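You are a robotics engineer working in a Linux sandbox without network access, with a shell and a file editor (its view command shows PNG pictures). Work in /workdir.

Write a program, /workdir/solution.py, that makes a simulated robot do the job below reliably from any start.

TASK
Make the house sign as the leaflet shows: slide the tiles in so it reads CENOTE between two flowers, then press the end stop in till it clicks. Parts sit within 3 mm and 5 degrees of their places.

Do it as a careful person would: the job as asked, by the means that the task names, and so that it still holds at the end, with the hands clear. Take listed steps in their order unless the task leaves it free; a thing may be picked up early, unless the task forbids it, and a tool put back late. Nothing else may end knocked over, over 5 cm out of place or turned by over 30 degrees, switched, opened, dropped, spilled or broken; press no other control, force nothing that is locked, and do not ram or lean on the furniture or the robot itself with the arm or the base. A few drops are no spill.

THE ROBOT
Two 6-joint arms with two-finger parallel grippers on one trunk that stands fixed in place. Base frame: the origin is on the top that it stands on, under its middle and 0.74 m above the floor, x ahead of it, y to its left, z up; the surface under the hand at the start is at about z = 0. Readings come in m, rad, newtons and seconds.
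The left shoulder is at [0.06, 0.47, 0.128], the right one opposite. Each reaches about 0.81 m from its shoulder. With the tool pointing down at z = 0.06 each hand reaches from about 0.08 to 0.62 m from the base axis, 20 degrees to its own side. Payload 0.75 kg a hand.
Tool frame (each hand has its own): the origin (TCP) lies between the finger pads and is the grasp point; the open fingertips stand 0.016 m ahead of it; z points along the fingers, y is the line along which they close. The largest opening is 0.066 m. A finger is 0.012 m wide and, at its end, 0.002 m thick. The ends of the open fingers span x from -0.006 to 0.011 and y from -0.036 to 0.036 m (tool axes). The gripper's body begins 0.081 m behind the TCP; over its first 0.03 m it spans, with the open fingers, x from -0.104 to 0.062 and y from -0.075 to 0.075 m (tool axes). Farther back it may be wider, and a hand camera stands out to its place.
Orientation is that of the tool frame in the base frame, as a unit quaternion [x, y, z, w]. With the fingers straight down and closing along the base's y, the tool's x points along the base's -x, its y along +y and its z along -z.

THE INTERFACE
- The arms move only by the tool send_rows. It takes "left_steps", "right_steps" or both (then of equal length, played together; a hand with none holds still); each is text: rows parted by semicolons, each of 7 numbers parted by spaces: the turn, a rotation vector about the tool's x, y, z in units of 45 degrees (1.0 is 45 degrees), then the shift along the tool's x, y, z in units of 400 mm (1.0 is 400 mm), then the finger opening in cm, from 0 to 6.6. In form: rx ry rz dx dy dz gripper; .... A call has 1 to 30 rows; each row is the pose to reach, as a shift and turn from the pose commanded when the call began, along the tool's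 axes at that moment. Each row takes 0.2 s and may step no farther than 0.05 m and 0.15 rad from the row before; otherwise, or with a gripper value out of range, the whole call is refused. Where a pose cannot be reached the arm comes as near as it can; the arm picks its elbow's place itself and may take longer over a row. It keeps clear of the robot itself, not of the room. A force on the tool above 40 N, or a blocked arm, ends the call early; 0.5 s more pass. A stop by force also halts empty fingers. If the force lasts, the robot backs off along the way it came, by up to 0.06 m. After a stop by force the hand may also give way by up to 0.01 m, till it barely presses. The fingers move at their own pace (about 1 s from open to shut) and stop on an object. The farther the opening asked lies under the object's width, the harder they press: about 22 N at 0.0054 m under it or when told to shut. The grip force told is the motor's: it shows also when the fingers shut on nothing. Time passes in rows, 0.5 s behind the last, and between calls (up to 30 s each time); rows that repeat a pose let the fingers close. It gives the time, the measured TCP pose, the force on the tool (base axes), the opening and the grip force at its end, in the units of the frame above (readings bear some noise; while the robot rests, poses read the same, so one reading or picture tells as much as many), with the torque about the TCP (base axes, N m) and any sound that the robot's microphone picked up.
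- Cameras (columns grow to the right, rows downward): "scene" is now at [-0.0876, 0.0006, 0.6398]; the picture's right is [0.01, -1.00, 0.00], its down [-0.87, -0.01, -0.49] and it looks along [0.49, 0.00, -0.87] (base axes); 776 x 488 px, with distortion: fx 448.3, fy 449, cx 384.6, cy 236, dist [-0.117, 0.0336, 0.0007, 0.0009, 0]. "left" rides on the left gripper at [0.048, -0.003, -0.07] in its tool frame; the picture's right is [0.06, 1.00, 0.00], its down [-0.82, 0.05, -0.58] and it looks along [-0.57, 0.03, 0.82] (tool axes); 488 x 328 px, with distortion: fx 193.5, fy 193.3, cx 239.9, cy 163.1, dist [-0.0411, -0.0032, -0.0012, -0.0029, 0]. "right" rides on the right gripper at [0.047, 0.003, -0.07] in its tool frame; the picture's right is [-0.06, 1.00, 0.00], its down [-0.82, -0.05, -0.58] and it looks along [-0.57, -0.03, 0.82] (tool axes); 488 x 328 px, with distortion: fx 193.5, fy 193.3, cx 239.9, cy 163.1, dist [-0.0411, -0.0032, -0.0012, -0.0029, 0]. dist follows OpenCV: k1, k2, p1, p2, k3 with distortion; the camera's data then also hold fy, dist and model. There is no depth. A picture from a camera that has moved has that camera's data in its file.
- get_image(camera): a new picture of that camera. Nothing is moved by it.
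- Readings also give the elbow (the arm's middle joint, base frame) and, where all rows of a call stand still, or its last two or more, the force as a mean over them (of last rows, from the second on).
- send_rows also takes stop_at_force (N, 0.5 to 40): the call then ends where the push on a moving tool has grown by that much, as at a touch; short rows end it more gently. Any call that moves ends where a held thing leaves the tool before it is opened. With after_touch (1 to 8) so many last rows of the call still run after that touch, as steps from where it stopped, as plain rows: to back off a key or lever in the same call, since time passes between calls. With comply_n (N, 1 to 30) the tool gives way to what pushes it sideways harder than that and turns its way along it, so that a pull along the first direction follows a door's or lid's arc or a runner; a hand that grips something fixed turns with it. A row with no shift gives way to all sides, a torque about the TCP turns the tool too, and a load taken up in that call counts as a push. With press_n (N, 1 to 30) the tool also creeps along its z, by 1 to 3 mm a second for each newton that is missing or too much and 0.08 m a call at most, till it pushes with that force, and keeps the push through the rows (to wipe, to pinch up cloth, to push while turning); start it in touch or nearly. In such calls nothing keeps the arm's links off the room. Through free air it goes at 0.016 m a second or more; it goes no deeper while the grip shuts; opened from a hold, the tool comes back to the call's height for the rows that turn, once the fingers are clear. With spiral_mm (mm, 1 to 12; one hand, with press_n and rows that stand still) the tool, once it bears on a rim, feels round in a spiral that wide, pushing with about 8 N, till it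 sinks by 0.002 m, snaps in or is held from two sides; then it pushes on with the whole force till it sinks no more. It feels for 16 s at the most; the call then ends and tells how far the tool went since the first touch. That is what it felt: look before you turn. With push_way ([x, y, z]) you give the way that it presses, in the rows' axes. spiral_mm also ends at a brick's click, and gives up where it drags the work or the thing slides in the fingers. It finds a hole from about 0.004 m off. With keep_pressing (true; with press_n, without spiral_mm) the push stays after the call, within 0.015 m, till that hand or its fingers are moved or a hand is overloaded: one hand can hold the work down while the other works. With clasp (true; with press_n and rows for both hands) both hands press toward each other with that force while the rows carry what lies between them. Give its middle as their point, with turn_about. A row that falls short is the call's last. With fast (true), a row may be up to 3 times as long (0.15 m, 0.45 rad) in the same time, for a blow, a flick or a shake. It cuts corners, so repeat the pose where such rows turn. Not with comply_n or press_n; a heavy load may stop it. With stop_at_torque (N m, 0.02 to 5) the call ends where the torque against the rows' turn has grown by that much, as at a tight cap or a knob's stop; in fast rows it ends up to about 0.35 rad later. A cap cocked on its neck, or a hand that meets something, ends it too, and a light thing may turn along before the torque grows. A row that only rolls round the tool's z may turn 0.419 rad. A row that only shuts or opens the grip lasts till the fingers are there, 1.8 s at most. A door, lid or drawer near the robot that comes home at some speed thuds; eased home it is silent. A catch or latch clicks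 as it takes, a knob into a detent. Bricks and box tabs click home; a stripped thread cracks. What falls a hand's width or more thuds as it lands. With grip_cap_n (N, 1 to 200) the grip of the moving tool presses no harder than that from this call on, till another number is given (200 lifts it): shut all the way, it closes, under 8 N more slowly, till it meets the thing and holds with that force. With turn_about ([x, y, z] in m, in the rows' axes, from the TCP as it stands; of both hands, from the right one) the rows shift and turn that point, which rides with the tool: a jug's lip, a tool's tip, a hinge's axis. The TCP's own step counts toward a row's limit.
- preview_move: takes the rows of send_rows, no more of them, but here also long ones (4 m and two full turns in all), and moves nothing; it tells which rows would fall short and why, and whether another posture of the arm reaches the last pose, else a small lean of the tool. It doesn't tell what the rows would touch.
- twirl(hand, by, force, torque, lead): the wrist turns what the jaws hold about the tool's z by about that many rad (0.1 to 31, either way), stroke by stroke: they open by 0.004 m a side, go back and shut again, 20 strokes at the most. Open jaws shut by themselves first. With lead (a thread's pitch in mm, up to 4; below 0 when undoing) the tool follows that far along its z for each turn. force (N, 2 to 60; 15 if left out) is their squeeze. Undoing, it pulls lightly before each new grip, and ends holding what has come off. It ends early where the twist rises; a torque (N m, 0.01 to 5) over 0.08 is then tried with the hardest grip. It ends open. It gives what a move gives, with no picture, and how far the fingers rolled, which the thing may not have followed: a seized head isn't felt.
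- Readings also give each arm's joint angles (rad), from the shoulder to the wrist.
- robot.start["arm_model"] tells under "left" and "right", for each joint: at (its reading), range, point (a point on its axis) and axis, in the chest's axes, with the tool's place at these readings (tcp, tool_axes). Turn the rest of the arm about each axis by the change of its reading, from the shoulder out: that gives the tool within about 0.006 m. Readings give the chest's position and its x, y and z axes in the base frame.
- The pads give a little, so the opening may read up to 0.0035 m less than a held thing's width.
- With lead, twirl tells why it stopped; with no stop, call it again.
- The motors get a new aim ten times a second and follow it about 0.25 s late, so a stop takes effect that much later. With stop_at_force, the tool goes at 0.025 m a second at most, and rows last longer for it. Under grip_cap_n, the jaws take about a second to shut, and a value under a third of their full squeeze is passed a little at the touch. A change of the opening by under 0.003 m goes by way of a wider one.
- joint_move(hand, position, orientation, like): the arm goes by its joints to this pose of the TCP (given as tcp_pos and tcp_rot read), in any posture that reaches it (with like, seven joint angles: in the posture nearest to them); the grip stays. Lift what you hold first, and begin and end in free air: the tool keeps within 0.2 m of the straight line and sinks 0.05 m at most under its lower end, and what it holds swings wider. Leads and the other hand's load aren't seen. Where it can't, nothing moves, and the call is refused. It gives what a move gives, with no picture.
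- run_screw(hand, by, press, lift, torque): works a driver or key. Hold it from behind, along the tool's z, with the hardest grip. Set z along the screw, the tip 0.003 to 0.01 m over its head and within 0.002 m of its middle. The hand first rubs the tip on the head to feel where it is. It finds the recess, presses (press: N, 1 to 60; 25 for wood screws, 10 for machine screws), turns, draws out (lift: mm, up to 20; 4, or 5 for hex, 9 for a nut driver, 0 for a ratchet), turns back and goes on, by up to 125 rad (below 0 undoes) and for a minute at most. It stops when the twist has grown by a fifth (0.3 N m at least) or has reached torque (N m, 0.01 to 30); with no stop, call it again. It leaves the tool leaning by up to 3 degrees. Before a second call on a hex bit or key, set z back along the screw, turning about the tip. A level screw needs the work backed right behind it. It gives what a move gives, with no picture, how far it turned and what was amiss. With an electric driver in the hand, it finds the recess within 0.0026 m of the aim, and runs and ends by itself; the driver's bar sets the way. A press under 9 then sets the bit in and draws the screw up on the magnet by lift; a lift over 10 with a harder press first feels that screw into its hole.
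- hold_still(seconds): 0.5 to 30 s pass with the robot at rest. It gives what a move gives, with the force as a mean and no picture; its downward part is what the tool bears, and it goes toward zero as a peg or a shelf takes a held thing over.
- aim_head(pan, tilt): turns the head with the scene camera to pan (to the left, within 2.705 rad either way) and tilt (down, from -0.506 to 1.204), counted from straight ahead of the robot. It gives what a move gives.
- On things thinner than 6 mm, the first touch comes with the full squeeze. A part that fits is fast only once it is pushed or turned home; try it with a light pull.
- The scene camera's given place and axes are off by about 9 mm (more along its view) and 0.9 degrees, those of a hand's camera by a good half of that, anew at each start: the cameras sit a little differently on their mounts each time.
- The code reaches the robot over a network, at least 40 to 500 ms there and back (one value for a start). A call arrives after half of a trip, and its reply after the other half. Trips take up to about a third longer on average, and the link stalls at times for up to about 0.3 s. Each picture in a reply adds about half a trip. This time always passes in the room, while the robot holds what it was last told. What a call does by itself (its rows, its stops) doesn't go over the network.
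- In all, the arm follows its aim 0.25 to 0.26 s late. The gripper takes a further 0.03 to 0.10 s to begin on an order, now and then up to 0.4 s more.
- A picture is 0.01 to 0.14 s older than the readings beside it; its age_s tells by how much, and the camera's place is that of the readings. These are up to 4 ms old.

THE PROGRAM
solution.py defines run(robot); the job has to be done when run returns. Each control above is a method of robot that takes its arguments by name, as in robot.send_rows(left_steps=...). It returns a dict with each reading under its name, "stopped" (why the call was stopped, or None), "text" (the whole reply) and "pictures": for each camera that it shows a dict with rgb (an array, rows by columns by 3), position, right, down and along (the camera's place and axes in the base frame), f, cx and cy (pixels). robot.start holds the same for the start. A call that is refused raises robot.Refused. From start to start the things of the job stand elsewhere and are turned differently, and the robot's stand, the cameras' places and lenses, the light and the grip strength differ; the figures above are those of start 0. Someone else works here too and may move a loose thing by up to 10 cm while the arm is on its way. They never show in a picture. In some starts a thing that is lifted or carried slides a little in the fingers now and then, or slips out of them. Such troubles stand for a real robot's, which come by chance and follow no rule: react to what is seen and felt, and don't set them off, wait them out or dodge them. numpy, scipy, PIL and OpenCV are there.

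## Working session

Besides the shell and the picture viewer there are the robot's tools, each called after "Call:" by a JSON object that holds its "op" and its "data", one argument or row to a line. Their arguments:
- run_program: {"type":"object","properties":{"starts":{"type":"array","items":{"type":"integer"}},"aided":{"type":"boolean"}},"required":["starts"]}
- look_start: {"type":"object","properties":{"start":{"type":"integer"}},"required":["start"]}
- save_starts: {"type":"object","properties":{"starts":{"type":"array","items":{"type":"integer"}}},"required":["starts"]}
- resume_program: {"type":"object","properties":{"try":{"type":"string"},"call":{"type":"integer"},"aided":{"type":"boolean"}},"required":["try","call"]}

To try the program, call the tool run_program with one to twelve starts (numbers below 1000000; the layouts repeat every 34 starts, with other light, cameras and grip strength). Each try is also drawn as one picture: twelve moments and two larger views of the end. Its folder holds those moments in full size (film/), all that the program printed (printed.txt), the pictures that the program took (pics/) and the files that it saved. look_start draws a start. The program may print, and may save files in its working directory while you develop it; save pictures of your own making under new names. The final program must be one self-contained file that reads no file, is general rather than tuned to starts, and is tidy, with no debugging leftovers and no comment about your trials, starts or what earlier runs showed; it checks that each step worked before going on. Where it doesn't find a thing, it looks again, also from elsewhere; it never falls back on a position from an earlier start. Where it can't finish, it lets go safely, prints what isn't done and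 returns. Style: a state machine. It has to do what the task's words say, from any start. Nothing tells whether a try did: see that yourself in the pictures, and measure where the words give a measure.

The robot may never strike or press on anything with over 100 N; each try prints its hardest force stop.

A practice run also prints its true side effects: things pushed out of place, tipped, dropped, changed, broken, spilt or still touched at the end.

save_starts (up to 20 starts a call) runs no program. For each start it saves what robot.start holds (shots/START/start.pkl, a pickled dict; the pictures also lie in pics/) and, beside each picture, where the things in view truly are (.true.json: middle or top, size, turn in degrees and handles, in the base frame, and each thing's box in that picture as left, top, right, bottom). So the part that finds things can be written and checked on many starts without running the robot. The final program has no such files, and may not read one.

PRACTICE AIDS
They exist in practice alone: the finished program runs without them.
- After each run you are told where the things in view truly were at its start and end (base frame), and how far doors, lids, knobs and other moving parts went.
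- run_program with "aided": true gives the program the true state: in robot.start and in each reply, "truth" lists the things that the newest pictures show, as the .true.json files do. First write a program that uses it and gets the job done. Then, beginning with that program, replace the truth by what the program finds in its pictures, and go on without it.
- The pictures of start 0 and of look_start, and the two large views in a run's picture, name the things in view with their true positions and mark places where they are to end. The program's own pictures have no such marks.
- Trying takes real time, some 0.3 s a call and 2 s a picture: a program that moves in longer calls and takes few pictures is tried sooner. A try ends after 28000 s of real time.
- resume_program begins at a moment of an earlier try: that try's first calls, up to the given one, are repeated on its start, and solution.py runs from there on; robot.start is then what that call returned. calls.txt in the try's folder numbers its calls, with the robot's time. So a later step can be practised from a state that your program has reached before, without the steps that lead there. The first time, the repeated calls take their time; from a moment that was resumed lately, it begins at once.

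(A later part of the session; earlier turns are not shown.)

View /workdir/v/m.png

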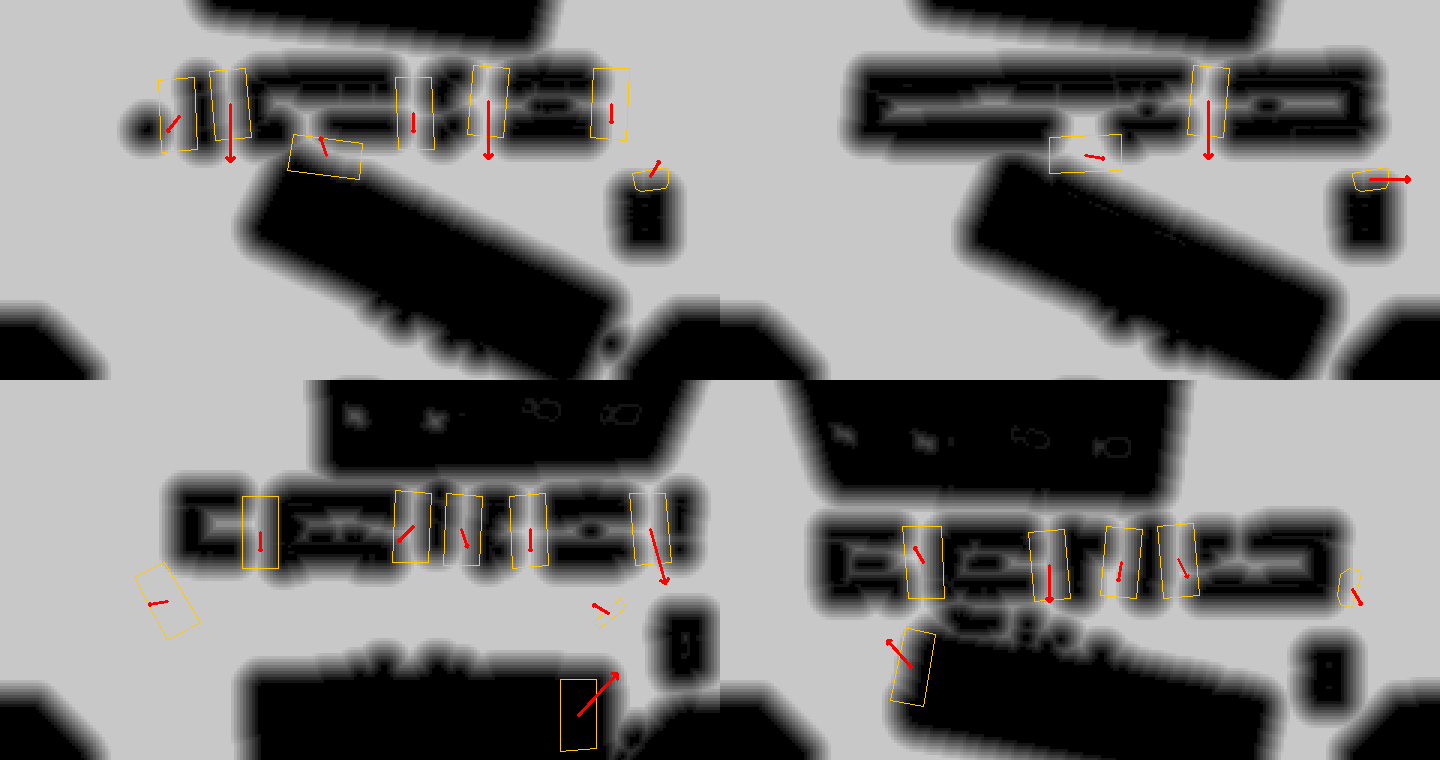

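```bash
cd /workdir && cat src/p8_job.py
```

```text
# ---------------------------------------------------------------- the job

FACE_UP = pose(rotation=np.array([[0, -1, 0], [-1, 0, 0], [0, 0, -1.0]]))
# How far the opening lies under a part's width to grip it, and over it to come down round it or to guide it.
SQUEEZE, PLAY, LOOSE_PLAY = 10 * MM, 9 * MM, 5 * MM
# A tile's middle along the frame: laid in the mouth, slid under the lips, and right home as the last one.
LAY_X, SLID_X, HOME_X = 42 * MM, -31 * MM, -33 * MM
LOOK_HEIGHT = 45 * MM
BEFORE_SLOT = shift(16 * MM, 0, TONGUE_DEPTH + 12 * MM)
TOUCHDOWN = 2 * MM, 0, -2 * MM
MOST_TROUBLES, MOST_FETCHES = 8, 20    # for each part
STOP = "end stop"


@dataclass(eq=False)
class Part:
    kind: str
    pose: np.ndarray

    def corners(self):
        return STOP_CORNERS if self.kind == STOP else np.r_[tile_corners(), tile_corners(depth=TILE_THICKNESS)]

    def outline(self):
        """Its corners where it lies."""
        return apply(self.pose, self.corners())

    def top(self):
        """A pose in the middle of its upper side."""
        if self.kind != STOP:
            return self.pose
        return flat_pose(*self.pose[:2, 3], apply(self.pose, STOP_BODY)[:, 2].max(), yaw_of(self.pose))

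    def width(self, hold):
        return np.abs(hold[1, :3]).round() @ STOP_SIZE if self.kind == STOP else TILE_WIDTH


def tile_hold(flip, pitch):
    """A tile's pose in tool axes when it is gripped across its width, the tips level with its back."""
    depth = TILE_THICKNESS - TIP_WIDTH / 2 * abs(np.sin(pitch))
    return pose(TIP) @ spin(y=pitch) @ FACE_UP @ spin(z=flip * np.pi) @ shift(z=depth)


def stop_hold(quarter, pitch):
    """The stop's pose in tool axes when it is gripped across its thickness (even quarters) or its length."""
    return pose(TIP) @ shift(z=TIP_WIDTH / 8 * abs(np.sin(2 * pitch))) @ spin(y=pitch) @ FACE_UP @ spin(z=quarter * np.pi / 2)


def like(thing, other):
    """The pose, turned half round if that brings it nearer the other's."""
    return thing @ spin(z=np.pi) if thing[:3, 1] @ other[:3, 1] < 0 else thing


def around(place, reach):
    x, y = place[:2, 3]
    return x - reach, x + reach, y - reach, y + reach


class Job:
    """A state machine: each state is a method that checks its own work and gives the next state.

    prepare -> calibrate -> survey -> choose, which leads to
      search         where the next part is not in sight,
      draw_frame     where the mouth lies too near an arm's foot,
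      fetch_tile     (-> pass_tile -> fetch_tile) -> lay_tile -> slide_tile -> push_tile -> choose,
      inspect_stop   -> fetch_stop (-> rest_stop -> inspect_stop) -> insert_stop -> check_stop <-> press_stop,
      restore_frame  -> finish -> report.
    A part that the fingers do not get round leads to free_part, and from there to choose.
    A step that fails leads to recover (-> put_down) and a new survey, or, after too many failures, to finish.
    """

    def __init__(self, robot):
        self.robot = robot
        self.hands = [Hand(robot, side) for side in ("left", "right")]
        self.pan = None
        self.correction = None    # of the scene camera's given pose
        self.frame = None
        self.frame_place = None   # where the frame lay, if it had to be moved
        self.room = None          # points on the table and how free they are
        self.loose = []           # parts that lie about
        self.count = 0            # tiles that are in the frame
        self.newest = None        # the last of those, with its pose in the frame's axes
        self.hand = self.part = None
        self.hold = None          # the part's pose in the tool's axes
        self.goal = None          # where the part goes next
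        self.holding = self.seated = False
        self.troubles = self.fetches = 0
        self.chance = np.random.default_rng(0)

    def run(self):
        state = self.prepare
        while state:
            note("==", state.__name__, self.count, self.hand and self.hand.side, self.robot.last.get("time_s"))  # DEV
            try:
                state = state()
            except Exception as trouble:
                print(f"{state.__name__}: {trouble}")
                note("TROUBLE", trouble if isinstance(trouble, Trouble) else traceback.format_exc())  # DEV
                self.troubles += 1
                state = self.report if self.troubles > MOST_TROUBLES + 4 else self.put_down if state == self.recover else self.recover

    def clicked(self):
        return any(hand.heard_click for hand in self.hands)

    # -- seeing

    def overview(self, pan=0.0):
        if pan != self.pan:
            self.robot.aim_head(pan=pan, tilt=1.05)
            self.pan = pan
        view = View(self.robot.get_image(camera="scene")["pictures"]["scene"])
        if self.correction is not None:
            view.pose = nudged(view.pose, self.correction)
        return view

    def other_views(self):
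        """Views of the table with the head turned aside, then from each hand."""
        for hand in self.hands:
            self.park(hand)
        for pan in (-0.5, 0.5):
            yield self.overview(pan)
        for x, hand in itertools.product((0.38, 0.27, 0.16), self.hands):
            hand.asked_opening = WIDE_OPEN
            self.go(hand, downward((x, 0.26 * np.sign(hand.home[1, 3]), 0.24), 0, 5 * DEG))
            yield hand.look()

    def note_leaflet(self, view):
        leaflet = find_leaflet(view)
        for hand in self.hands:
            hand.leaflet = hand.leaflet if leaflet is None else leaflet

    def loose_tiles(self, view, found):
        """Those of the tiles found in a view that do not belong to the sign as far as it has got."""
        tiles, number = [], 0
        for kind, place, _ in sorted(found, key=lambda fit: (inverse(self.frame) @ fit[1])[0, 3]):
            if kind in SAME_UPSIDE_DOWN:
                before = [part.pose for part in self.loose if part.kind == kind and gap(part.pose, place) < 0.12]
                place = like(place, min(before, key=lambda other: gap(other, place), default=spin(z=-np.pi / 2)))
            x, y, _ = apply(inverse(self.frame), view.on_level(place[:3, 3], self.frame[2, 3] + TILE_THICKNESS))
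            on_lips = any(gap(part.pose, place) < 0.02 and part.pose[2, 3] > FLOOR + LIP_TOP + 3 * MM for part in self.loose)
            in_line = CLOSED_END < x < LIP_END and abs(y) < 6 * MM and abs((inverse(self.frame) @ place)[1, 0]) < 0.08
            note("in line", kind, x / MM, y / MM, in_line, on_lips)  # DEV
            if in_line and not on_lips and kind in SIGN[number:self.count]:
                number = SIGN.index(kind, number) + 1
            else:
                tiles.append(Part(kind, place))
        return tiles

    def spot_tile(self, view, tile, reach):
        """The pose of a tile that should lie within reach of its last known place, or None."""
        fit = fit_tile(view, tile.kind, tile.pose)
        if fit[1] < 0.9 or gap(fit[0], tile.pose) > 25 * MM:
            others = [part.pose for part in self.loose if part is not tile and part.kind == tile.kind]
            found = [place for _, place, _ in find_tiles(view, [tile.kind], around(tile.pose, reach + 0.06), tile.pose[2, 3], 3)
                     if gap(place, tile.pose) < reach and all(gap(place, other) > 35 * MM for other in others)]
            if not found:
                return None
            fit = fit_tile(view, tile.kind, min(found, key=lambda place: gap(place, tile.pose)))
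        note("spot", tile.kind, fit[1], fit[2], step_between(tile.pose, fit[0]) / U6)  # DEV
        if fit[1] < 0.8 or fit[2] < 0.45:
            return None
        return like(fit[0], tile.pose) if tile.kind in SAME_UPSIDE_DOWN else fit[0]

    def spot_frame(self, view, landmark=None):
        """The frame's pose from a hand's picture. Where little of it shows, a tile in it leads to it."""
        if landmark:
            tile, likeness, _ = fit_tile(view, landmark.kind, self.frame @ landmark.pose, DEG / 2, 2 * MM)
            guess = levelled(tile) @ inverse(landmark.pose)
            note("landmark", likeness, step_between(self.frame, guess) / U6)  # DEV
            if likeness > 0.7 and gap(guess, self.frame) < 12 * MM:
                frame, shares = fit_frame(view, guess, [1 * MM] * 3 + [0.3 * DEG] * 3, (3, 2, 2), True)
                note("frame", {k: (int(a), round(float(b), 2)) for k, (a, b) in shares.items()}, step_between(guess, frame) / U6)  # DEV
                return levelled(frame)
        spread = (6 * MM, 6 * MM, 2 * MM, DEG / 2, DEG / 2, 1.5 * DEG)
        along = step_between(self.frame, fit_frame(view, self.frame, spread, (14, 8, 4), True)[0])[0]
        fits = [fit_frame(view, self.frame @ shift(along, across * MM), spread, (6, 4, 2, 2), True) for across in range(-6, 7, 2)]
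        frame, shares = max(fits, key=lambda fit: sum(count * share for count, share in fit[1].values()))
        note("frame", {k: (int(a), round(float(b), 2)) for k, (a, b) in shares.items()}, step_between(self.frame, frame) / U6)  # DEV
        if sum(count * share for count, share in (shares["rim"], shares["lip"]) if share > 0.45) < 8:
            raise Trouble("the frame is not where it was")
        return levelled(frame)

    def spot_held_stop(self, view, expected):
        """The held stop's pose and likeness. It is taken not to have swung unless that shows plainly."""
        across = np.abs(self.hold[1, :3]) > 0.5
        for swing in (8 * DEG, 0.5 * DEG):
            spread = np.r_[np.where(across, 0.4 * MM, 1.5 * MM), np.where(across, swing, 0.5 * DEG)]
            stop, likeness, _ = fit_stop(view, brassiness(view), expected, spread)
            note("held stop", likeness, step_between(expected, stop) / U6)  # DEV
            if np.linalg.norm(step_between(expected, stop)[3:]) > 4.5 * DEG:
                break
        # Over the frame the brass mirrors the iron, which falsifies its outline.
        return expected if over_frame(self.frame, expected[:3, 3], 20 * MM) else stop, likeness

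    def look_past_part(self):
        """Measures how the part sits between the fingers. Gives the view with the part hidden."""
        view, expected = self.hand.look(), self.hand.tool @ self.hold
        if self.part.kind == STOP:
            fits = [self.spot_held_stop(view, expected)]
        else:
            fits = (fit_tile(view, self.part.kind, expected @ shift(y=slid) @ spin(x=swung))
                    for slid, swung in itertools.product((0, 12 * MM, -12 * MM), (0, 15 * DEG, -15 * DEG)))
        for place, likeness, *_ in fits:
            note("held", likeness, step_between(expected, place) / U6)  # DEV
            if likeness > 0.8:
                self.hold = inverse(self.hand.tool) @ place
                hide(view, apply(place, self.part.corners()), 2)
                return view
        raise Trouble("the part is not between the fingers")

    def look_in_channel(self):
        """Measures the frame and the newest tile in it. Gives how far along the channel that tile lies."""
        view = self.hand.look()
        self.frame = self.spot_frame(view)
        hide_lips(view, self.frame)
        seen = self.spot_tile(view, self.part, 0.08)
        note("in channel", None if seen is None else step_between(self.in_channel(0), seen) / U6)  # DEV
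        if seen is None or not self.lies_in_channel(seen):
            raise Trouble("the tile does not lie in the channel")
        self.part.pose = seen
        return apply(inverse(self.frame), seen[:3, 3])[0]

    def in_channel(self, x, lift=0.0):
        return self.frame @ shift(x, 0, TILE_THICKNESS + lift)

    def at_slot(self, stop):
        return gap(stop, self.frame) < 12 * MM and abs(stop[2, 2]) > 0.9

    def lies_in_channel(self, place):
        """Whether a tile lies flat on the floor, the right way up, with no end on a lip or on the mouth's low wall."""
        x, y, z, roll, pitch, yaw = step_between(self.in_channel(0), place)
        most_roll = 3.5 * DEG if x < LIP_END else (1.6 + 0.2 * self.troubles) * DEG
        return (HOME_X - 15 * MM < x < MOUTH_END and abs(y) < 3 * MM and abs(z) < 3 * MM
                and abs(roll) < most_roll and abs(pitch) < 4.5 * DEG and abs(yaw) < 4 * DEG)

    # -- handling

    def height_over(self, start, goal):
        """The height of what lies near the way between two poses."""
        top = FLOOR + LIP_TOP + 10 * MM
        way = start[:2, 3] + np.linspace(0, 1, 20)[:, None] * (goal - start)[:2, 3]
        for part in self.loose:
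            if np.linalg.norm(way - part.pose[:2, 3], axis=1).min() < 0.14:
                top = max(top, part.outline()[:, 2].max())
        return top

    def go(self, hand, goal):
        """Brings an empty hand to a pose, the other one out of its way."""
        for other in self.hands:
            if other is not hand:
                self.park(other)
        hand.travel(goal, self.height_over(hand.tool, goal) + 25 * MM)

    def park(self, hand):
        if np.linalg.norm(step_between(hand.tool, hand.home)) > 0.05:
            hand.travel(hand.home, 0.08)

    def hover(self, place, headings):
        """Brings the hand that gets there most easily over a place, open, to look at it."""
        poses = [(hand, downward(place[:3, 3], heading, pitch * DEG) @ shift(-TIP[0], 0, -TIP[2] - LOOK_HEIGHT))
                 for hand, heading, pitch in itertools.product(self.hands, headings, range(-30, 31, 10))]
        costs = [hand.strain(tool, tool @ shift(z=LOOK_HEIGHT)) + 4 * np.linalg.norm(lean_and_heading(tool)[0])
                 + 0.3 * np.linalg.norm(step_between(hand.tool, tool)) + self.whim() for hand, tool in poses]
        if not np.isfinite(min(costs)):
            raise Trouble(f"'{self.wanted()}' is out of reach")
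        self.hand, tool = poses[np.argmin(costs)]
        self.hand.asked_opening = WIDE_OPEN
        self.go(self.hand, tool)

    def take(self):
        """Comes down on the part with the planned hold and grips it, unless something is in the fingers' way."""
        hand, width, goal = self.hand, self.part.width(self.hold), self.part.pose @ inverse(self.hold)
        ground, lean = self.part.outline()[:, 2].min(), abs(goal[2, 1])

        def deepest():
            """Beside a part that leans, the lower finger meets the ground the sooner the wider it stands."""
            sunk = ground - tip_height(goal) + lean * (hand.asked_opening / 2 + 2 * MM)
            return goal @ shift(z=np.clip(sunk / goal[2, 2], -5 * MM, 0))

        hand.asked_opening = width + PLAY
        try:
            hand.approach(deepest())
            if lean > 0.25:
                hand.grip(width + 1 * MM)
                hand.move(deepest(), speed=0.5)
                note("deeper", step_between(goal, hand.tool) / U6, hand.upthrust)  # DEV
        except Blocked:
            hand.withdraw()
            return False
        self.hold[:3, 3] = apply(inverse(hand.tool), self.part.pose[:3, 3]) * (1, 0, 1)
        hand.grip(width - SQUEEZE)
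< truncated lines 294-553 >
...nd)
        stop = find_stop(view, frame, TABLE)
        if stop is not None:
            self.loose.append(Part(STOP, stop))
        self.room = find_room(view, frame, [part.outline() for part in self.loose])
        note("survey", self.count, step_between(np.eye(4), self.frame) / U6, *("\n%s %s" % (t.kind, step_between(np.eye(4), t.pose) / U6) for t in self.loose))  # DEV
        return self.choose

    def wanted(self):
        return SIGN[self.count] if self.count < len(SIGN) else STOP

    def choose(self):
        if self.seated:
            return self.restore_frame
        if self.count == 0 and self.mouth_strain(self.frame) > 4:
            return self.draw_frame
        if not any(part.kind == self.wanted() for part in self.loose):
            return self.search
        return self.inspect_stop if self.wanted() == STOP else self.fetch_tile

    def search(self):
        """Looks for the next part from other places."""
        kind = self.wanted()
        for view in self.other_views():
            if kind == STOP:
                found = [Part(STOP, stop) for stop in [find_stop(view, self.frame, WIDER_TABLE)] if stop is not None]
            else:
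                found = self.loose_tiles(view, find_tiles(view, [kind], WIDER_TABLE))
            if found:
                self.loose += found
                return self.choose
        raise Trouble(f"'{kind}' is not in sight")

    # -- states: the frame

    def draw_frame(self):
        """Draws the frame by its closed end till there is room to work at the mouth."""
        self.count_fetch()
        if self.frame_place is None:
            self.frame_place = self.frame
        for way in np.arange(30, 160, 10) * MM:
            if self.mouth_strain(self.frame @ shift(-way)) < 1:
                self.move_frame(28 * MM, -way)
                return self.survey
        raise Trouble("the frame's mouth is out of reach")

    def restore_frame(self):
        """Pushes a frame that was moved back to where it lay."""
        way = 0 if self.frame_place is None else step_between(self.frame, self.frame_place)[0]
        if way < 25 * MM:
            return self.finish
        self.count_fetch()
        self.move_frame(-25 * MM, way - 10 * MM)
        return self.survey

    # -- states: the tiles

    def fetch_tile(self):
        self.count_fetch()
        tiles = [part for part in self.loose if part.kind == self.wanted()]
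        in_the_way = [part for part in tiles if over_frame(self.frame, part.outline(), 10 * MM).any()]
        plans = {part: self.plan_tile(part) for part in in_the_way or tiles}
        self.part = tile = min(plans, key=lambda part: plans[part][0])
        cost, self.hold, self.hand, self.goal = plans[tile]
        hand = self.hand
        note("plan", tile.kind, cost, hand.side, turn_vector(self.hold @ inverse(tile_hold(0, 0))) / DEG, self.goal is not None)  # DEV
        if not np.isfinite(cost):
            raise Trouble(f"tile {tile.kind} is out of reach")
        hand.asked_opening = WIDE_OPEN
        self.go(hand, tile.pose @ inverse(self.hold) @ shift(z=-LOOK_HEIGHT))
        expected, seen = tile.pose, self.spot_tile(hand.look(), tile, 0.13)
        if seen is None:
            raise Trouble(f"tile {tile.kind} is not where it was")
        tile.pose = levelled(seen) if tilt_of(seen) < 3 * DEG else seen
        step = step_between(expected, tile.pose)
        if np.linalg.norm(step[:3]) > 15 * MM or np.linalg.norm(step[3:]) > 10 * DEG:
            return self.fetch_tile
        if self.lies_in_channel(tile.pose):
            return self.push_tile
        if not self.take():
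            return self.free_part
        return self.lay_tile if self.goal is None else self.pass_tile

    def pass_tile(self):
        """Lays the tile across the frame's lips, to be gripped anew."""
        self.set_down(self.goal, 8 * MM)
        self.hand.grip(TILE_WIDTH + PLAY)
        return self.fetch_tile

    def lay_tile(self):
        self.frame = self.set_down(shift(LAY_X, 0, TILE_THICKNESS), 9 * MM, self.newest)
        if not self.lies_in_channel(self.part.pose):
            raise Trouble("the tile does not lie flat in the mouth")
        return self.slide_tile

    def slide_tile(self):
        """Slides the tile under the lips between the loose fingers; the front one pushes the others on."""
        end = SLID_X + (13 * MM if self.count == len(SIGN) - 1 else 0)
        self.shove(end - LOOSE_PLAY / 2)
        self.part.pose = self.in_channel(end)
        self.hand.asked_opening = WIDE_OPEN
        return self.push_tile

    def push_tile(self):
        """Checks that the tile is well in, the last one right home, and else pushes it on with the shut fingertips."""
        hand, last = self.hand, self.count == len(SIGN) - 1
        for extra in np.array([3.5, 5, 7, 9]) * MM:
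            x = self.look_in_channel()
            if x < (HOME_X + 1 * MM if last else SLID_X + 5 * MM):
                place = inverse(self.frame) @ self.part.pose
                self.newest = Part(self.part.kind, flat_pose(*place[:2, 3], TILE_THICKNESS, yaw_of(place)))
                self.loose.remove(self.part)
                self.count, self.troubles, self.fetches = self.count + 1, 0, 0
                return self.survey if last else self.choose
            behind = self.in_channel(x + TILE_WIDTH / 2 + 13 * MM, 5 * MM)
            cost, hold = self.best_hold(hand, behind, [self.in_channel(-10 * MM)])
            if not np.isfinite(cost):
                raise Trouble("the fingers cannot get behind the tile")
            hand.asked_opening = 0
            self.go(hand, raised(behind, 20 * MM) @ inverse(hold))
            hand.grip(0)
            hand.move(behind @ inverse(hold), speed=0.5)
            self.shove((HOME_X - extra if last else SLID_X - 2 * MM) + TILE_WIDTH / 2 + 2.5 * MM)
            self.part.pose = self.in_channel(HOME_X)
            hand.grip(WIDE_OPEN)
        raise Trouble("the tile does not go further in")

    # -- states: the end stop

    def inspect_stop(self):
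        """Sees from near how the stop rests."""
        self.part = next(part for part in self.loose if part.kind == STOP)
        self.hover(flat_pose(*self.part.pose[:2, 3], 25 * MM, 0), np.arange(0, 360, 45) * DEG)
        stop = find_stop(self.hand.look(), self.frame, around(self.part.pose, 0.15))
        if stop is None:
            raise Trouble("the end stop is not where it was")
        note("stop", step_between(np.eye(4), stop) / U6, stop[2, :3], (stop[:3, 3] - self.part.pose[:3, 3]) / MM)  # DEV
        self.part.pose = stop
        return self.check_stop if self.at_slot(stop) else self.fetch_stop

    def fetch_stop(self):
        self.count_fetch()
        for hand in self.hands:
            hand.heard_click = False
        expected = self.part.pose
        plan = self.plan_stop(expected)
        if plan is None:
            return self.free_part
        self.hold, self.hand, self.goal = plan
        self.hand.asked_opening = WIDE_OPEN
        self.go(self.hand, expected @ inverse(self.hold) @ shift(z=-LOOK_HEIGHT))
        view = self.hand.look()
        stop, likeness, _ = fit_stop(view, brassiness(view), expected, resting_spread(expected, 5 * MM))
        step = step_between(expected, stop)
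        note("again", likeness, step / U6)  # DEV
        if likeness < 0.8 or np.linalg.norm(step[:3]) > 15 * MM or np.linalg.norm(step[3:]) > 10 * DEG:
            return self.inspect_stop
        self.part.pose = stop
        if not self.take():
            return self.free_part
        self.hand.move(raised(self.hand.tool, 20 * MM), speed=0.5)
        self.look_past_part()
        return self.insert_stop if over_frame(self.frame, self.goal[:3, 3]) else self.rest_stop

    def rest_stop(self):
        """Sets the stop on the table, turned, or where the other hand reaches it."""
        hand = self.hand
        self.carry(raised(self.goal, 15 * MM))
        self.look_past_part()
        hand.lower(self.goal @ inverse(self.hold), (5 * MM, *TOUCHDOWN))
        note("down", step_between(self.goal, hand.tool @ self.hold) / U6)  # DEV
        self.let_go(15 * MM)
        hand.move(hand.tool @ shift(z=-LOOK_HEIGHT), speed=0.5)
        return self.inspect_stop

    def insert_stop(self):
        """Sets the tongue into the slot, feeling for it if need be, and lets go."""
        hand, seat = self.hand, inverse(self.frame) @ like(self.frame, self.goal) @ SEATED

        def above_seat(height):
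            return raised(self.frame @ seat, height) @ inverse(self.hold)

        self.carry(self.frame @ BEFORE_SLOT @ seat)
        self.frame = self.spot_frame(self.look_past_part(), self.newest)
        hand.move(above_seat(TONGUE_DEPTH + 4 * MM))
        first = self.frame  # DEV
        self.frame = refined_frame(self.look_past_part(), self.frame)
        note("refined", step_between(first, self.frame) / U6)  # DEV
        hand.settle(above_seat(TONGUE_DEPTH + 3 * MM), 0.5 * MM, 1.5 * MM, 4)
        note("above", step_between(self.frame @ SEATED, like(hand.tool @ self.hold, self.frame)) / U6)  # DEV
        hand.lower(above_seat(0), (4.5 * MM, 2 * MM))
        note("down", step_between(self.frame @ SEATED, like(hand.tool @ self.hold, self.frame)) / U6)  # DEV
        if not self.clicked() and hand.tool[2, 3] > above_seat(6 * MM)[2, 3]:
            hand.play([np.zeros(6)] * 5, push_way=(-hand.read[2, :3]).tolist(), press_n=8, spiral_mm=4)
            note("felt", step_between(self.frame @ SEATED, like(hand.tool @ self.hold, self.frame)) / U6)  # DEV
        self.let_go(7 * MM)
        hand.withdraw()
        return self.check_stop

    def check_stop(self):
        """Sees whether the stop stands in its slot."""
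        self.hover(self.frame @ shift(z=12 * MM), yaw_of(self.frame) + np.array([90, -90]) * DEG)
        self.hand.grip(WIDE_OPEN)
        view = self.hand.look()
        spread = (5 * MM, 5 * MM, 0.7 * MM, DEG, DEG, 10 * DEG)
        stop, likeness, _ = fit_stop(view, brassiness(view), self.frame @ SEATED @ shift(z=1.5 * MM), spread)
        if likeness < 0.8:
            raise Trouble("the end stop does not stand at its slot")
        hide(view, apply(stop, STOP_CORNERS), 2)
        self.frame, self.part.pose = self.spot_frame(view, self.newest), stop
        x, y, _, _, _, yaw = np.abs(step_between(self.frame @ SEATED, stop))
        note("check", likeness, step_between(self.frame @ SEATED, stop) / U6, self.clicked())  # DEV
        if self.clicked() and gap(stop, self.frame) < 8 * MM:
            self.seated, self.troubles, self.fetches = True, 0, 0
            return self.restore_frame
        return self.press_stop if x < 3 * MM and y < 7 * MM and yaw < 5 * DEG else self.fetch_stop

    def press_stop(self):
        """Presses on the stop's top with the shut fingertips, a little harder each time, till it clicks."""
        hand = self.hand
        seated = self.frame[2, 3] + STOP_SIZE[2]
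        top = hand.touching((*self.frame[:2, 3], seated))
        hand.grip(0)
        hand.move(raised(top, TONGUE_DEPTH + 4 * MM))
        hand.settle(raised(top, TONGUE_DEPTH + 4 * MM), 1 * MM, 3 * MM)
        for depth in np.array([0, 3, 6, 10, 15, 21, 28, 36]) * MM:
            hand.move(raised(top, -depth), speed=0.3)
            proud = tip_height(hand.tool) - seated
            note("pressed", depth / MM, proud / MM, apply(inverse(self.frame) @ hand.tool, TIP) / MM, hand.reply[hand.side + "_force"], hand.heard_click)  # DEV
            if self.clicked() or hand.upthrust > (10 if proud > 6 * MM else 26):
                break
        hand.move(raised(hand.tool, 30 * MM), speed=0.5)
        if self.clicked():
            return self.check_stop
        if proud < 1.5 * MM:
            self.seated = True
            return self.restore_frame
        self.part.pose[2, 3] = seated + proud - STOP_SIZE[2] / 2
        return self.fetch_stop

    # -- states: trouble and the end

    def free_part(self):
        """Draws a part that the fingers do not get round into the open, with their shut tips on its top."""
        if self.part.kind == STOP and self.at_slot(self.part.pose):
            raise Trouble("the fingers do not get round the end stop")
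        top = self.part.top()
        self.hover(top, np.arange(0, 360, 45) * DEG)
        hand = self.hand
        start = hand.touching(top[:3, 3])
        way = self.way_out(start)
        steps = np.linspace(-0.2, 1.1, 24).clip(0, 1)[:, None] * way * (1 + 8 * MM / np.linalg.norm(way))
        steps[:, 2] = np.clip(-steps @ top[:3, 2] / top[2, 2], min(0, TILE_THICKNESS - top[2, 3]), 0)
        hand.grip(0)
        hand.lower(start, (8 * MM, 3 * MM, 0, -3 * MM))
        hand.play([np.r_[step @ hand.tool[:3, :3], 0, 0, 0] for step in steps], press_n=5)
        note("dragged", way / MM, (hand.tool - start)[:3, 3] / MM, hand.upthrust)  # DEV
        self.part.pose = shift(*(hand.tool - start)[:2, 3]) @ self.part.pose
        hand.withdraw()
        return self.choose

    def recover(self):
        """Frees the hands and puts what they hold back where it was taken."""
        for hand in self.hands:
            if hand.aim is None:
                hand.withdraw()
        if self.holding and self.has_grip():
            if not self.clicked():
                self.carry(raised(self.part.pose, 6 * MM))
                self.hand.lower(self.part.pose @ inverse(self.hold), TOUCHDOWN)
            self.let_go()
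        elif self.holding:
            lost = self.hand.tool @ self.hold
            self.loose.append(Part(self.part.kind, flat_pose(*lost[:2, 3], 0, yaw_of(lost))))
        self.holding = False
        for hand in self.hands:
            if hand.asked_opening < hand.opening + 2 * MM < WIDE_OPEN - PLAY:
                hand.grip(hand.opening + PLAY)
        if self.troubles > MOST_TROUBLES:
            return self.finish
        return self.prepare if self.correction is None else self.survey

    def put_down(self):
        """Lowers a part that cannot be put back straight down, as far as it goes, and lets go."""
        hand = self.hand
        if self.holding:
            if hand.aim is None:
                hand.anchor()
            height = apply(hand.tool @ self.hold, self.part.corners())[:, 2].min()
            with contextlib.suppress(Trouble):
                hand.lower(raised(hand.tool, -height), np.arange(height, -2 * MM, -5 * MM))
            self.let_go()
        return self.recover

    def finish(self):
        for hand in self.hands:
            self.park(hand)
        return self.report

    def report(self):
        if self.count < len(SIGN):
            print(f"Not done: the tiles {SIGN[self.count:]} and the end stop are not in the frame.")
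        elif not self.clicked():
            print("Not done: the tiles are in, but the end stop has not clicked home.")
        else:
            print("Done: the sign reads CENOTE between two flowers and the end stop has clicked home.")


def run(robot):
    Job(robot).run()
```

```bash
cd /workdir && cat src/p6_hand.py; cat dev_extra.py; cat t50.py; wc -l src/*
```

```text
# ---------------------------------------------------------------- a hand with its camera, among obstacles

HAND_POINTS = MM * np.array(
    [(x, side * y, z) for side in (1, -1) for x, y, z in (
        (4, 38, 16), (20, 62, -36), (-28, 50, -56), (35, 76, -81), (-35, 76, -81), (35, 76, -115), (-35, 76, -115),
        (64, 21, -58), (-104, 25, -95), (-104, 25, -145), (45, 35, -200), (-45, 35, -200))])
POLE_RADIUS, FOOT_RADIUS, FOOT_HEIGHT = 0.025, 0.065, 0.16
# The robot keeps these balls on the hand (middle, radius) off a box in the arm's foot, given for the left arm.
GUARD_BALLS = MM * np.array([(x, side * y, z, radius) for side in (1, -1) for x, y, z, radius in (
    (-2, 41, 7, 104), (27, 64, -35, 93), (-5, 0, -117, 91), (83, 0, -82, 65), (-13, 28, -74, 140))])
GUARD_BOX, GUARD_SIZE = flat_pose(-28 * MM, 29 * MM, 0, 0.2), np.array([40, 48, 40]) * MM


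class Hand(Drive):
    def __init__(self, robot, side):
        super().__init__(robot, side)
        self.mount = None
        self.leaflet = None
        self.home = downward((0.26, 1.06 * self.links.shoulder[1], 0.2))

    def picture(self):
        return View(self.robot.get_image(camera=self.side)["pictures"][self.side])

    def look(self):
        view = self.picture()
        view.pose = self.tool @ self.mount
        hide_fingers(view, self.tool, self.opening)
        return view

    def find_mount(self):
        """Measures where the camera sits against the fingers, from their outline before the bright floor."""
        for heading, pitch in ((0, 40), (25, 50), (0, 25), (45, 35)):
            self.move(downward(self.home[:3, 3] + (0.08, 0, 0.05), heading * DEG * np.sign(self.home[1, 3]), pitch * DEG))
            views, openings = [], []
            for opening in (WIDE_OPEN, 30 * MM):
                self.grip(opening)
                views.append(self.picture())
                views[-1].pose = inverse(self.read) @ views[-1].pose
                openings.append(self.opening)
            self.asked_opening = WIDE_OPEN
            fingers, share = fit_fingers(views, openings)
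            note(self.side, "mount", share, step_between(np.eye(4), fingers) / U6)  # DEV
            if share > 0.75:
                self.mount = inverse(fingers) @ views[0].pose
                return
        raise Trouble(f"the {self.side} camera does not make out its fingers")

    def clearance(self, tool, load=()):
        """How far the hand and its load keep from the leaflet, the camera's pole and the arm's own foot."""
        points = apply(tool, np.vstack([HAND_POINTS, *load]))
        from_foot = np.linalg.norm(points[:, :2] - self.links.shoulder[:2], axis=1) - FOOT_RADIUS
        least = min(np.linalg.norm(points[:, :2], axis=1).min() - POLE_RADIUS,
                    np.maximum(from_foot, points[:, 2] - FOOT_HEIGHT).min(), self.guard_margin(tool))
        if self.leaflet is not None:
            x, y, z = apply(inverse(self.leaflet), points).T
            least = min(least, np.max([z * np.sin(LEAFLET_LEAN) - x * np.cos(LEAFLET_LEAN), abs(y) - LEAFLET_WIDTH / 2,
                                       z - LEAFLET_HEIGHT], 0).min())
        return least

    def guard_margin(self, tool):
        """How far a pose lies from those that the robot refuses as too near its own foot."""
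        if gap(tool, pose(self.links.shoulder)) > 0.3:
            return np.inf
        balls = apply(self.links.tool(self.joints_for(tool)), GUARD_BALLS[:, :3]) - self.links.shoulder * (1, 1, 0)
        balls = apply(inverse(GUARD_BOX), balls * (1, np.sign(self.links.shoulder[1]), 1))
        return (np.linalg.norm(np.maximum(np.abs(balls) - GUARD_SIZE, 0), axis=1) - GUARD_BALLS[:, 3]).min()

    def strain(self, *tools):
        """Nothing for poses with room to spare, more as they near a limit, infinite where they cannot be taken."""
        leeway, clearance = min(map(self.leeway, tools)), min(map(self.clearance, tools))
        if leeway < 0.04 or clearance < 3 * MM:
            return np.inf
        return 10 * max(0, 0.3 - leeway) + 200 * max(0, 20 * MM - clearance)

    def at_height(self, tool, height):
        """The pose drawn back along the fingers, or else straight up, till their tips are this high, and kept within reach."""
        rise = max(0, height - apply(tool, TIP)[2])
        inward = (self.links.shoulder - tool[:3, 3]) * (1, 1, 0)
        options = [pose(by * inward / np.linalg.norm(inward)) @ higher for by in np.arange(0, 65, 5) * MM
                   for higher in (tool @ shift(z=rise / tool[2, 2]), raised(tool, rise))]
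        return next((option for option in options if np.isfinite(self.strain(option))), options[0])

    def travel(self, goal, height, load=()):
        """Goes up, across at that height and down to the goal, by a detour where the way is tight."""
        first, last = self.at_height(self.tool, height), self.at_height(goal, height)
        wanted = min(15 * MM, self.clearance(first, load) - 2 * MM, self.clearance(last, load) - 2 * MM)

        def aside(tool, by, upright):
            middle = np.array([0.27, 0.6 * self.links.shoulder[1], tool[2, 3]]) - tool[:3, 3]
            middle[1] *= tool[0, 3] < 0.27
            if upright:
                tool = downward(tool[:3, 3] + 20 * MM * UP, lean_and_heading(tool)[1])
            return pose(middle * min(1, by / (np.linalg.norm(middle) + 1e-9))) @ tool

        best = None
        detours = sorted(itertools.product((0, 0.04, 0.08, 0.14), repeat=2), key=sum)
        for upright, (early, late) in itertools.product((False, True), detours):
            goals = [self.tool]
            for tool in (first, aside(first, early, upright), aside(last, late, upright), last):
                if np.linalg.norm(step_between(goals[-1], tool)) > 3 * MM and np.linalg.norm(step_between(goal, tool)) > 3 * MM:
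                    goals.append(tool)
            tools = self.route(goals[1:] + [goal])
            room = min(self.clearance(tool, load) for tool in tools) - (min(map(self.leeway, tools)) < -0.03)
            if best is None or room > best[0] + 2 * MM * upright:
                best = room, goals[1:] + [goal]
            if room >= wanted:
                break
        self.move(*best[1])


def calibrate(scene, tiles, looks):
    """Finds the arms' joint offsets, the scene camera's true pose and the tiles' places from all sightings.

    A look is (hand, joint angles, {tile's number: its pose in the camera's axes}); the scene's has no hand.
    Gives the offsets by hand, the step that corrects the scene camera, and the tiles' poses.
    """
    hands = list(dict.fromkeys(hand for hand, _, _ in looks if hand))
    blocks = ([np.array([1, 2, 2, 2.5, 2.5, 3]) * DEG] * len(hands) + [(0.008, 0.008, 0.014, *[0.9 * DEG] * 3)]
              + [(0.1, 0.1, 0.1, 1, 1, 1)] * len(tiles) + [(*[0.5 * MM] * 3, *[0.2 * DEG] * 3)] * len(looks))
    spread = np.concatenate(blocks)
    near = [any(hand and number in seen for hand, _, seen in looks) for number in range(len(tiles))]

    def unpack(x):
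        x = (x * spread).reshape(-1, 6)
        return (dict(zip(hands, x)), x[len(hands)], [nudged(t, step) for t, step in zip(tiles, x[len(hands) + 1:])], x[-len(looks):])

    def corners(tile):
        points = apply(tile, tile_corners())
        return (points[:, :2] / points[:, 2:]).ravel()

    def misses(x, levels):
        offsets, correction, places, wobbles = unpack(x)
        groups = []
        for (hand, q, seen), wobble in zip(looks, wobbles):
            camera = nudged(hand.links.tool(q + offsets[hand]), wobble) @ hand.mount if hand else nudged(scene, correction)
            groups += [(corners(inverse(camera) @ places[number]) - corners(tile)) / (0.002 if hand else 0.0008)
                       for number, tile in seen.items()]
        for place, level in zip(places, levels):
            lie = np.array([place[2, 3] - (level or 17 * MM), place[0, 2], place[1, 2]])
            groups.append(lie / ((0.5 * MM, 0.4 * DEG, 0.4 * DEG) if level else (5 * MM, 4 * DEG, 4 * DEG)))
        return groups

    x, levels = np.zeros(len(spread)), [None] * len(tiles)
    for tolerance in (100, 20, 6, 3, 2, 2, 2):
        if tolerance <= 3:
            places = unpack(x)[2]
            flat = [seen and tilt_of(place) < 3 * DEG for place, seen in zip(places, near)]
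            rack = np.median([place[2, 3] for place, is_flat in zip(places, flat) if is_flat] or [0])
            levels = [is_flat and (RACK_FACE if place[2, 3] > rack - 6 * MM else TILE_THICKNESS) for place, is_flat in zip(places, flat)]
        groups = misses(x, levels)
        weights = np.concatenate([np.full(len(g), 1 / (1 + np.mean(g ** 2) / tolerance ** 2)) for g in groups])
        rest = np.concatenate(groups)
        slopes = np.stack([np.concatenate(misses(x + 1e-5 * step, levels)) - rest for step in np.eye(len(x))], 1) / 1e-5
        x -= np.linalg.solve((slopes.T * weights) @ slopes + np.eye(len(x)), (slopes.T * weights) @ rest + x)
    note("calibration", np.array([np.sqrt(np.mean(g ** 2)) for g in misses(x, levels)]), levels)  # DEV
    return unpack(x)[:3]
def _c(self):
    self.count = 6
    for hand, o in zip(self.hands, [[0.11, -0.35, 1.05, 0.17, -0.27, 1.57], [-0.15, 0.25, -0.29, 1.66, -0.86, 3.83]]):
        hand.offsets = np.array(o) * DEG
        hand.take(hand.reply)
    self.correction = np.array([-4.32, 2.93, -7.67, 0.08, 0.07, -0.25]) * U6
    self.newest = Part(SIGN[6 - 1], flat_pose(-28.4 * MM, 0, TILE_THICKNESS, 0)) if 6 else None
    return self.survey
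_c.__name__ = 'calibrate'
Job.calibrate = _c
_choose = Job.choose
def choose(self):
    return self.finish if self.count > 6 else _choose(self)
Job.choose = choose
"""offline: the drag planned for every loose part of a survey picture"""
import pickle,numpy as np,sys,cv2,time
np.set_printoptions(precision=1,suppress=True,linewidth=200)
import k0 as s
s.note=lambda *a:None
ims=[]
for spec in sys.argv[1:]:
    run,n,count=spec.split(':'); n=int(n)
    start,log=pickle.load(open(f'runs/{run}/log.pkl','rb')); v=next(v for v in pickle.load(open(f'runs/{run}/views.pkl','rb')) if v['n']>=n and v['side']=='scene')
    class R: pass
    r=R(); r.start=start; j=s.Job(r); j.count=int(count); j.frame=v['frame']
    view=s.View(list(log[v['n']-1][2]['pictures'].values())[0]); view.pose=v['pose']; j.overview=lambda pan=0: view
    j.park=lambda h:None; j.survey()
    im=cv2.cvtColor((np.clip(j.room[1]/0.04,0,1)*200).astype(np.uint8),cv2.COLOR_GRAY2BGR); im=cv2.resize(im,None,fx=3,fy=3,interpolation=0)
    for p in j.loose:
        j.part=p; j.hand=j.hands[int(p.pose[1,3]<0)]; t=time.time()
        way=j.way_out(s.downward(p.top()[:3,3]+(0,0,0.016)))
        print(p.kind,p.pose[:3,3]*1000,'way',way*1000,'%.1fs'%(time.time()-t))
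        cv2.polylines(im,[cv2.convexHull(3*j.cells(p.outline())[::-1].T.copy())],True,(0,200,255))
        a,b=(tuple(int(c) for c in 3*j.cells(q)[::-1]) for q in (p.pose[:3,3],p.pose[:3,3]+way)); cv2.arrowedLine(im,a,b,(0,0,255),2)
    ims.append(im[::-1,::-1][60:440,60:780])
while len(ims)%2: ims.append(ims[0]*0)
cv2.imwrite('v/m.png',np.vstack([np.hstack(ims[i:i+2]) for i in range(0,len(ims),2)]))
   158 src/p1_base.py
    67 src/p25_fingers.py
    98 src/p2_edges.py
   171 src/p3_tiles.py
   117 src/p45_stop.py
   107 src/p4_frame.py
   248 src/p5_arm.py
   158 src/p6_hand.py
   861 src/p8_job.py
  1985 total
```

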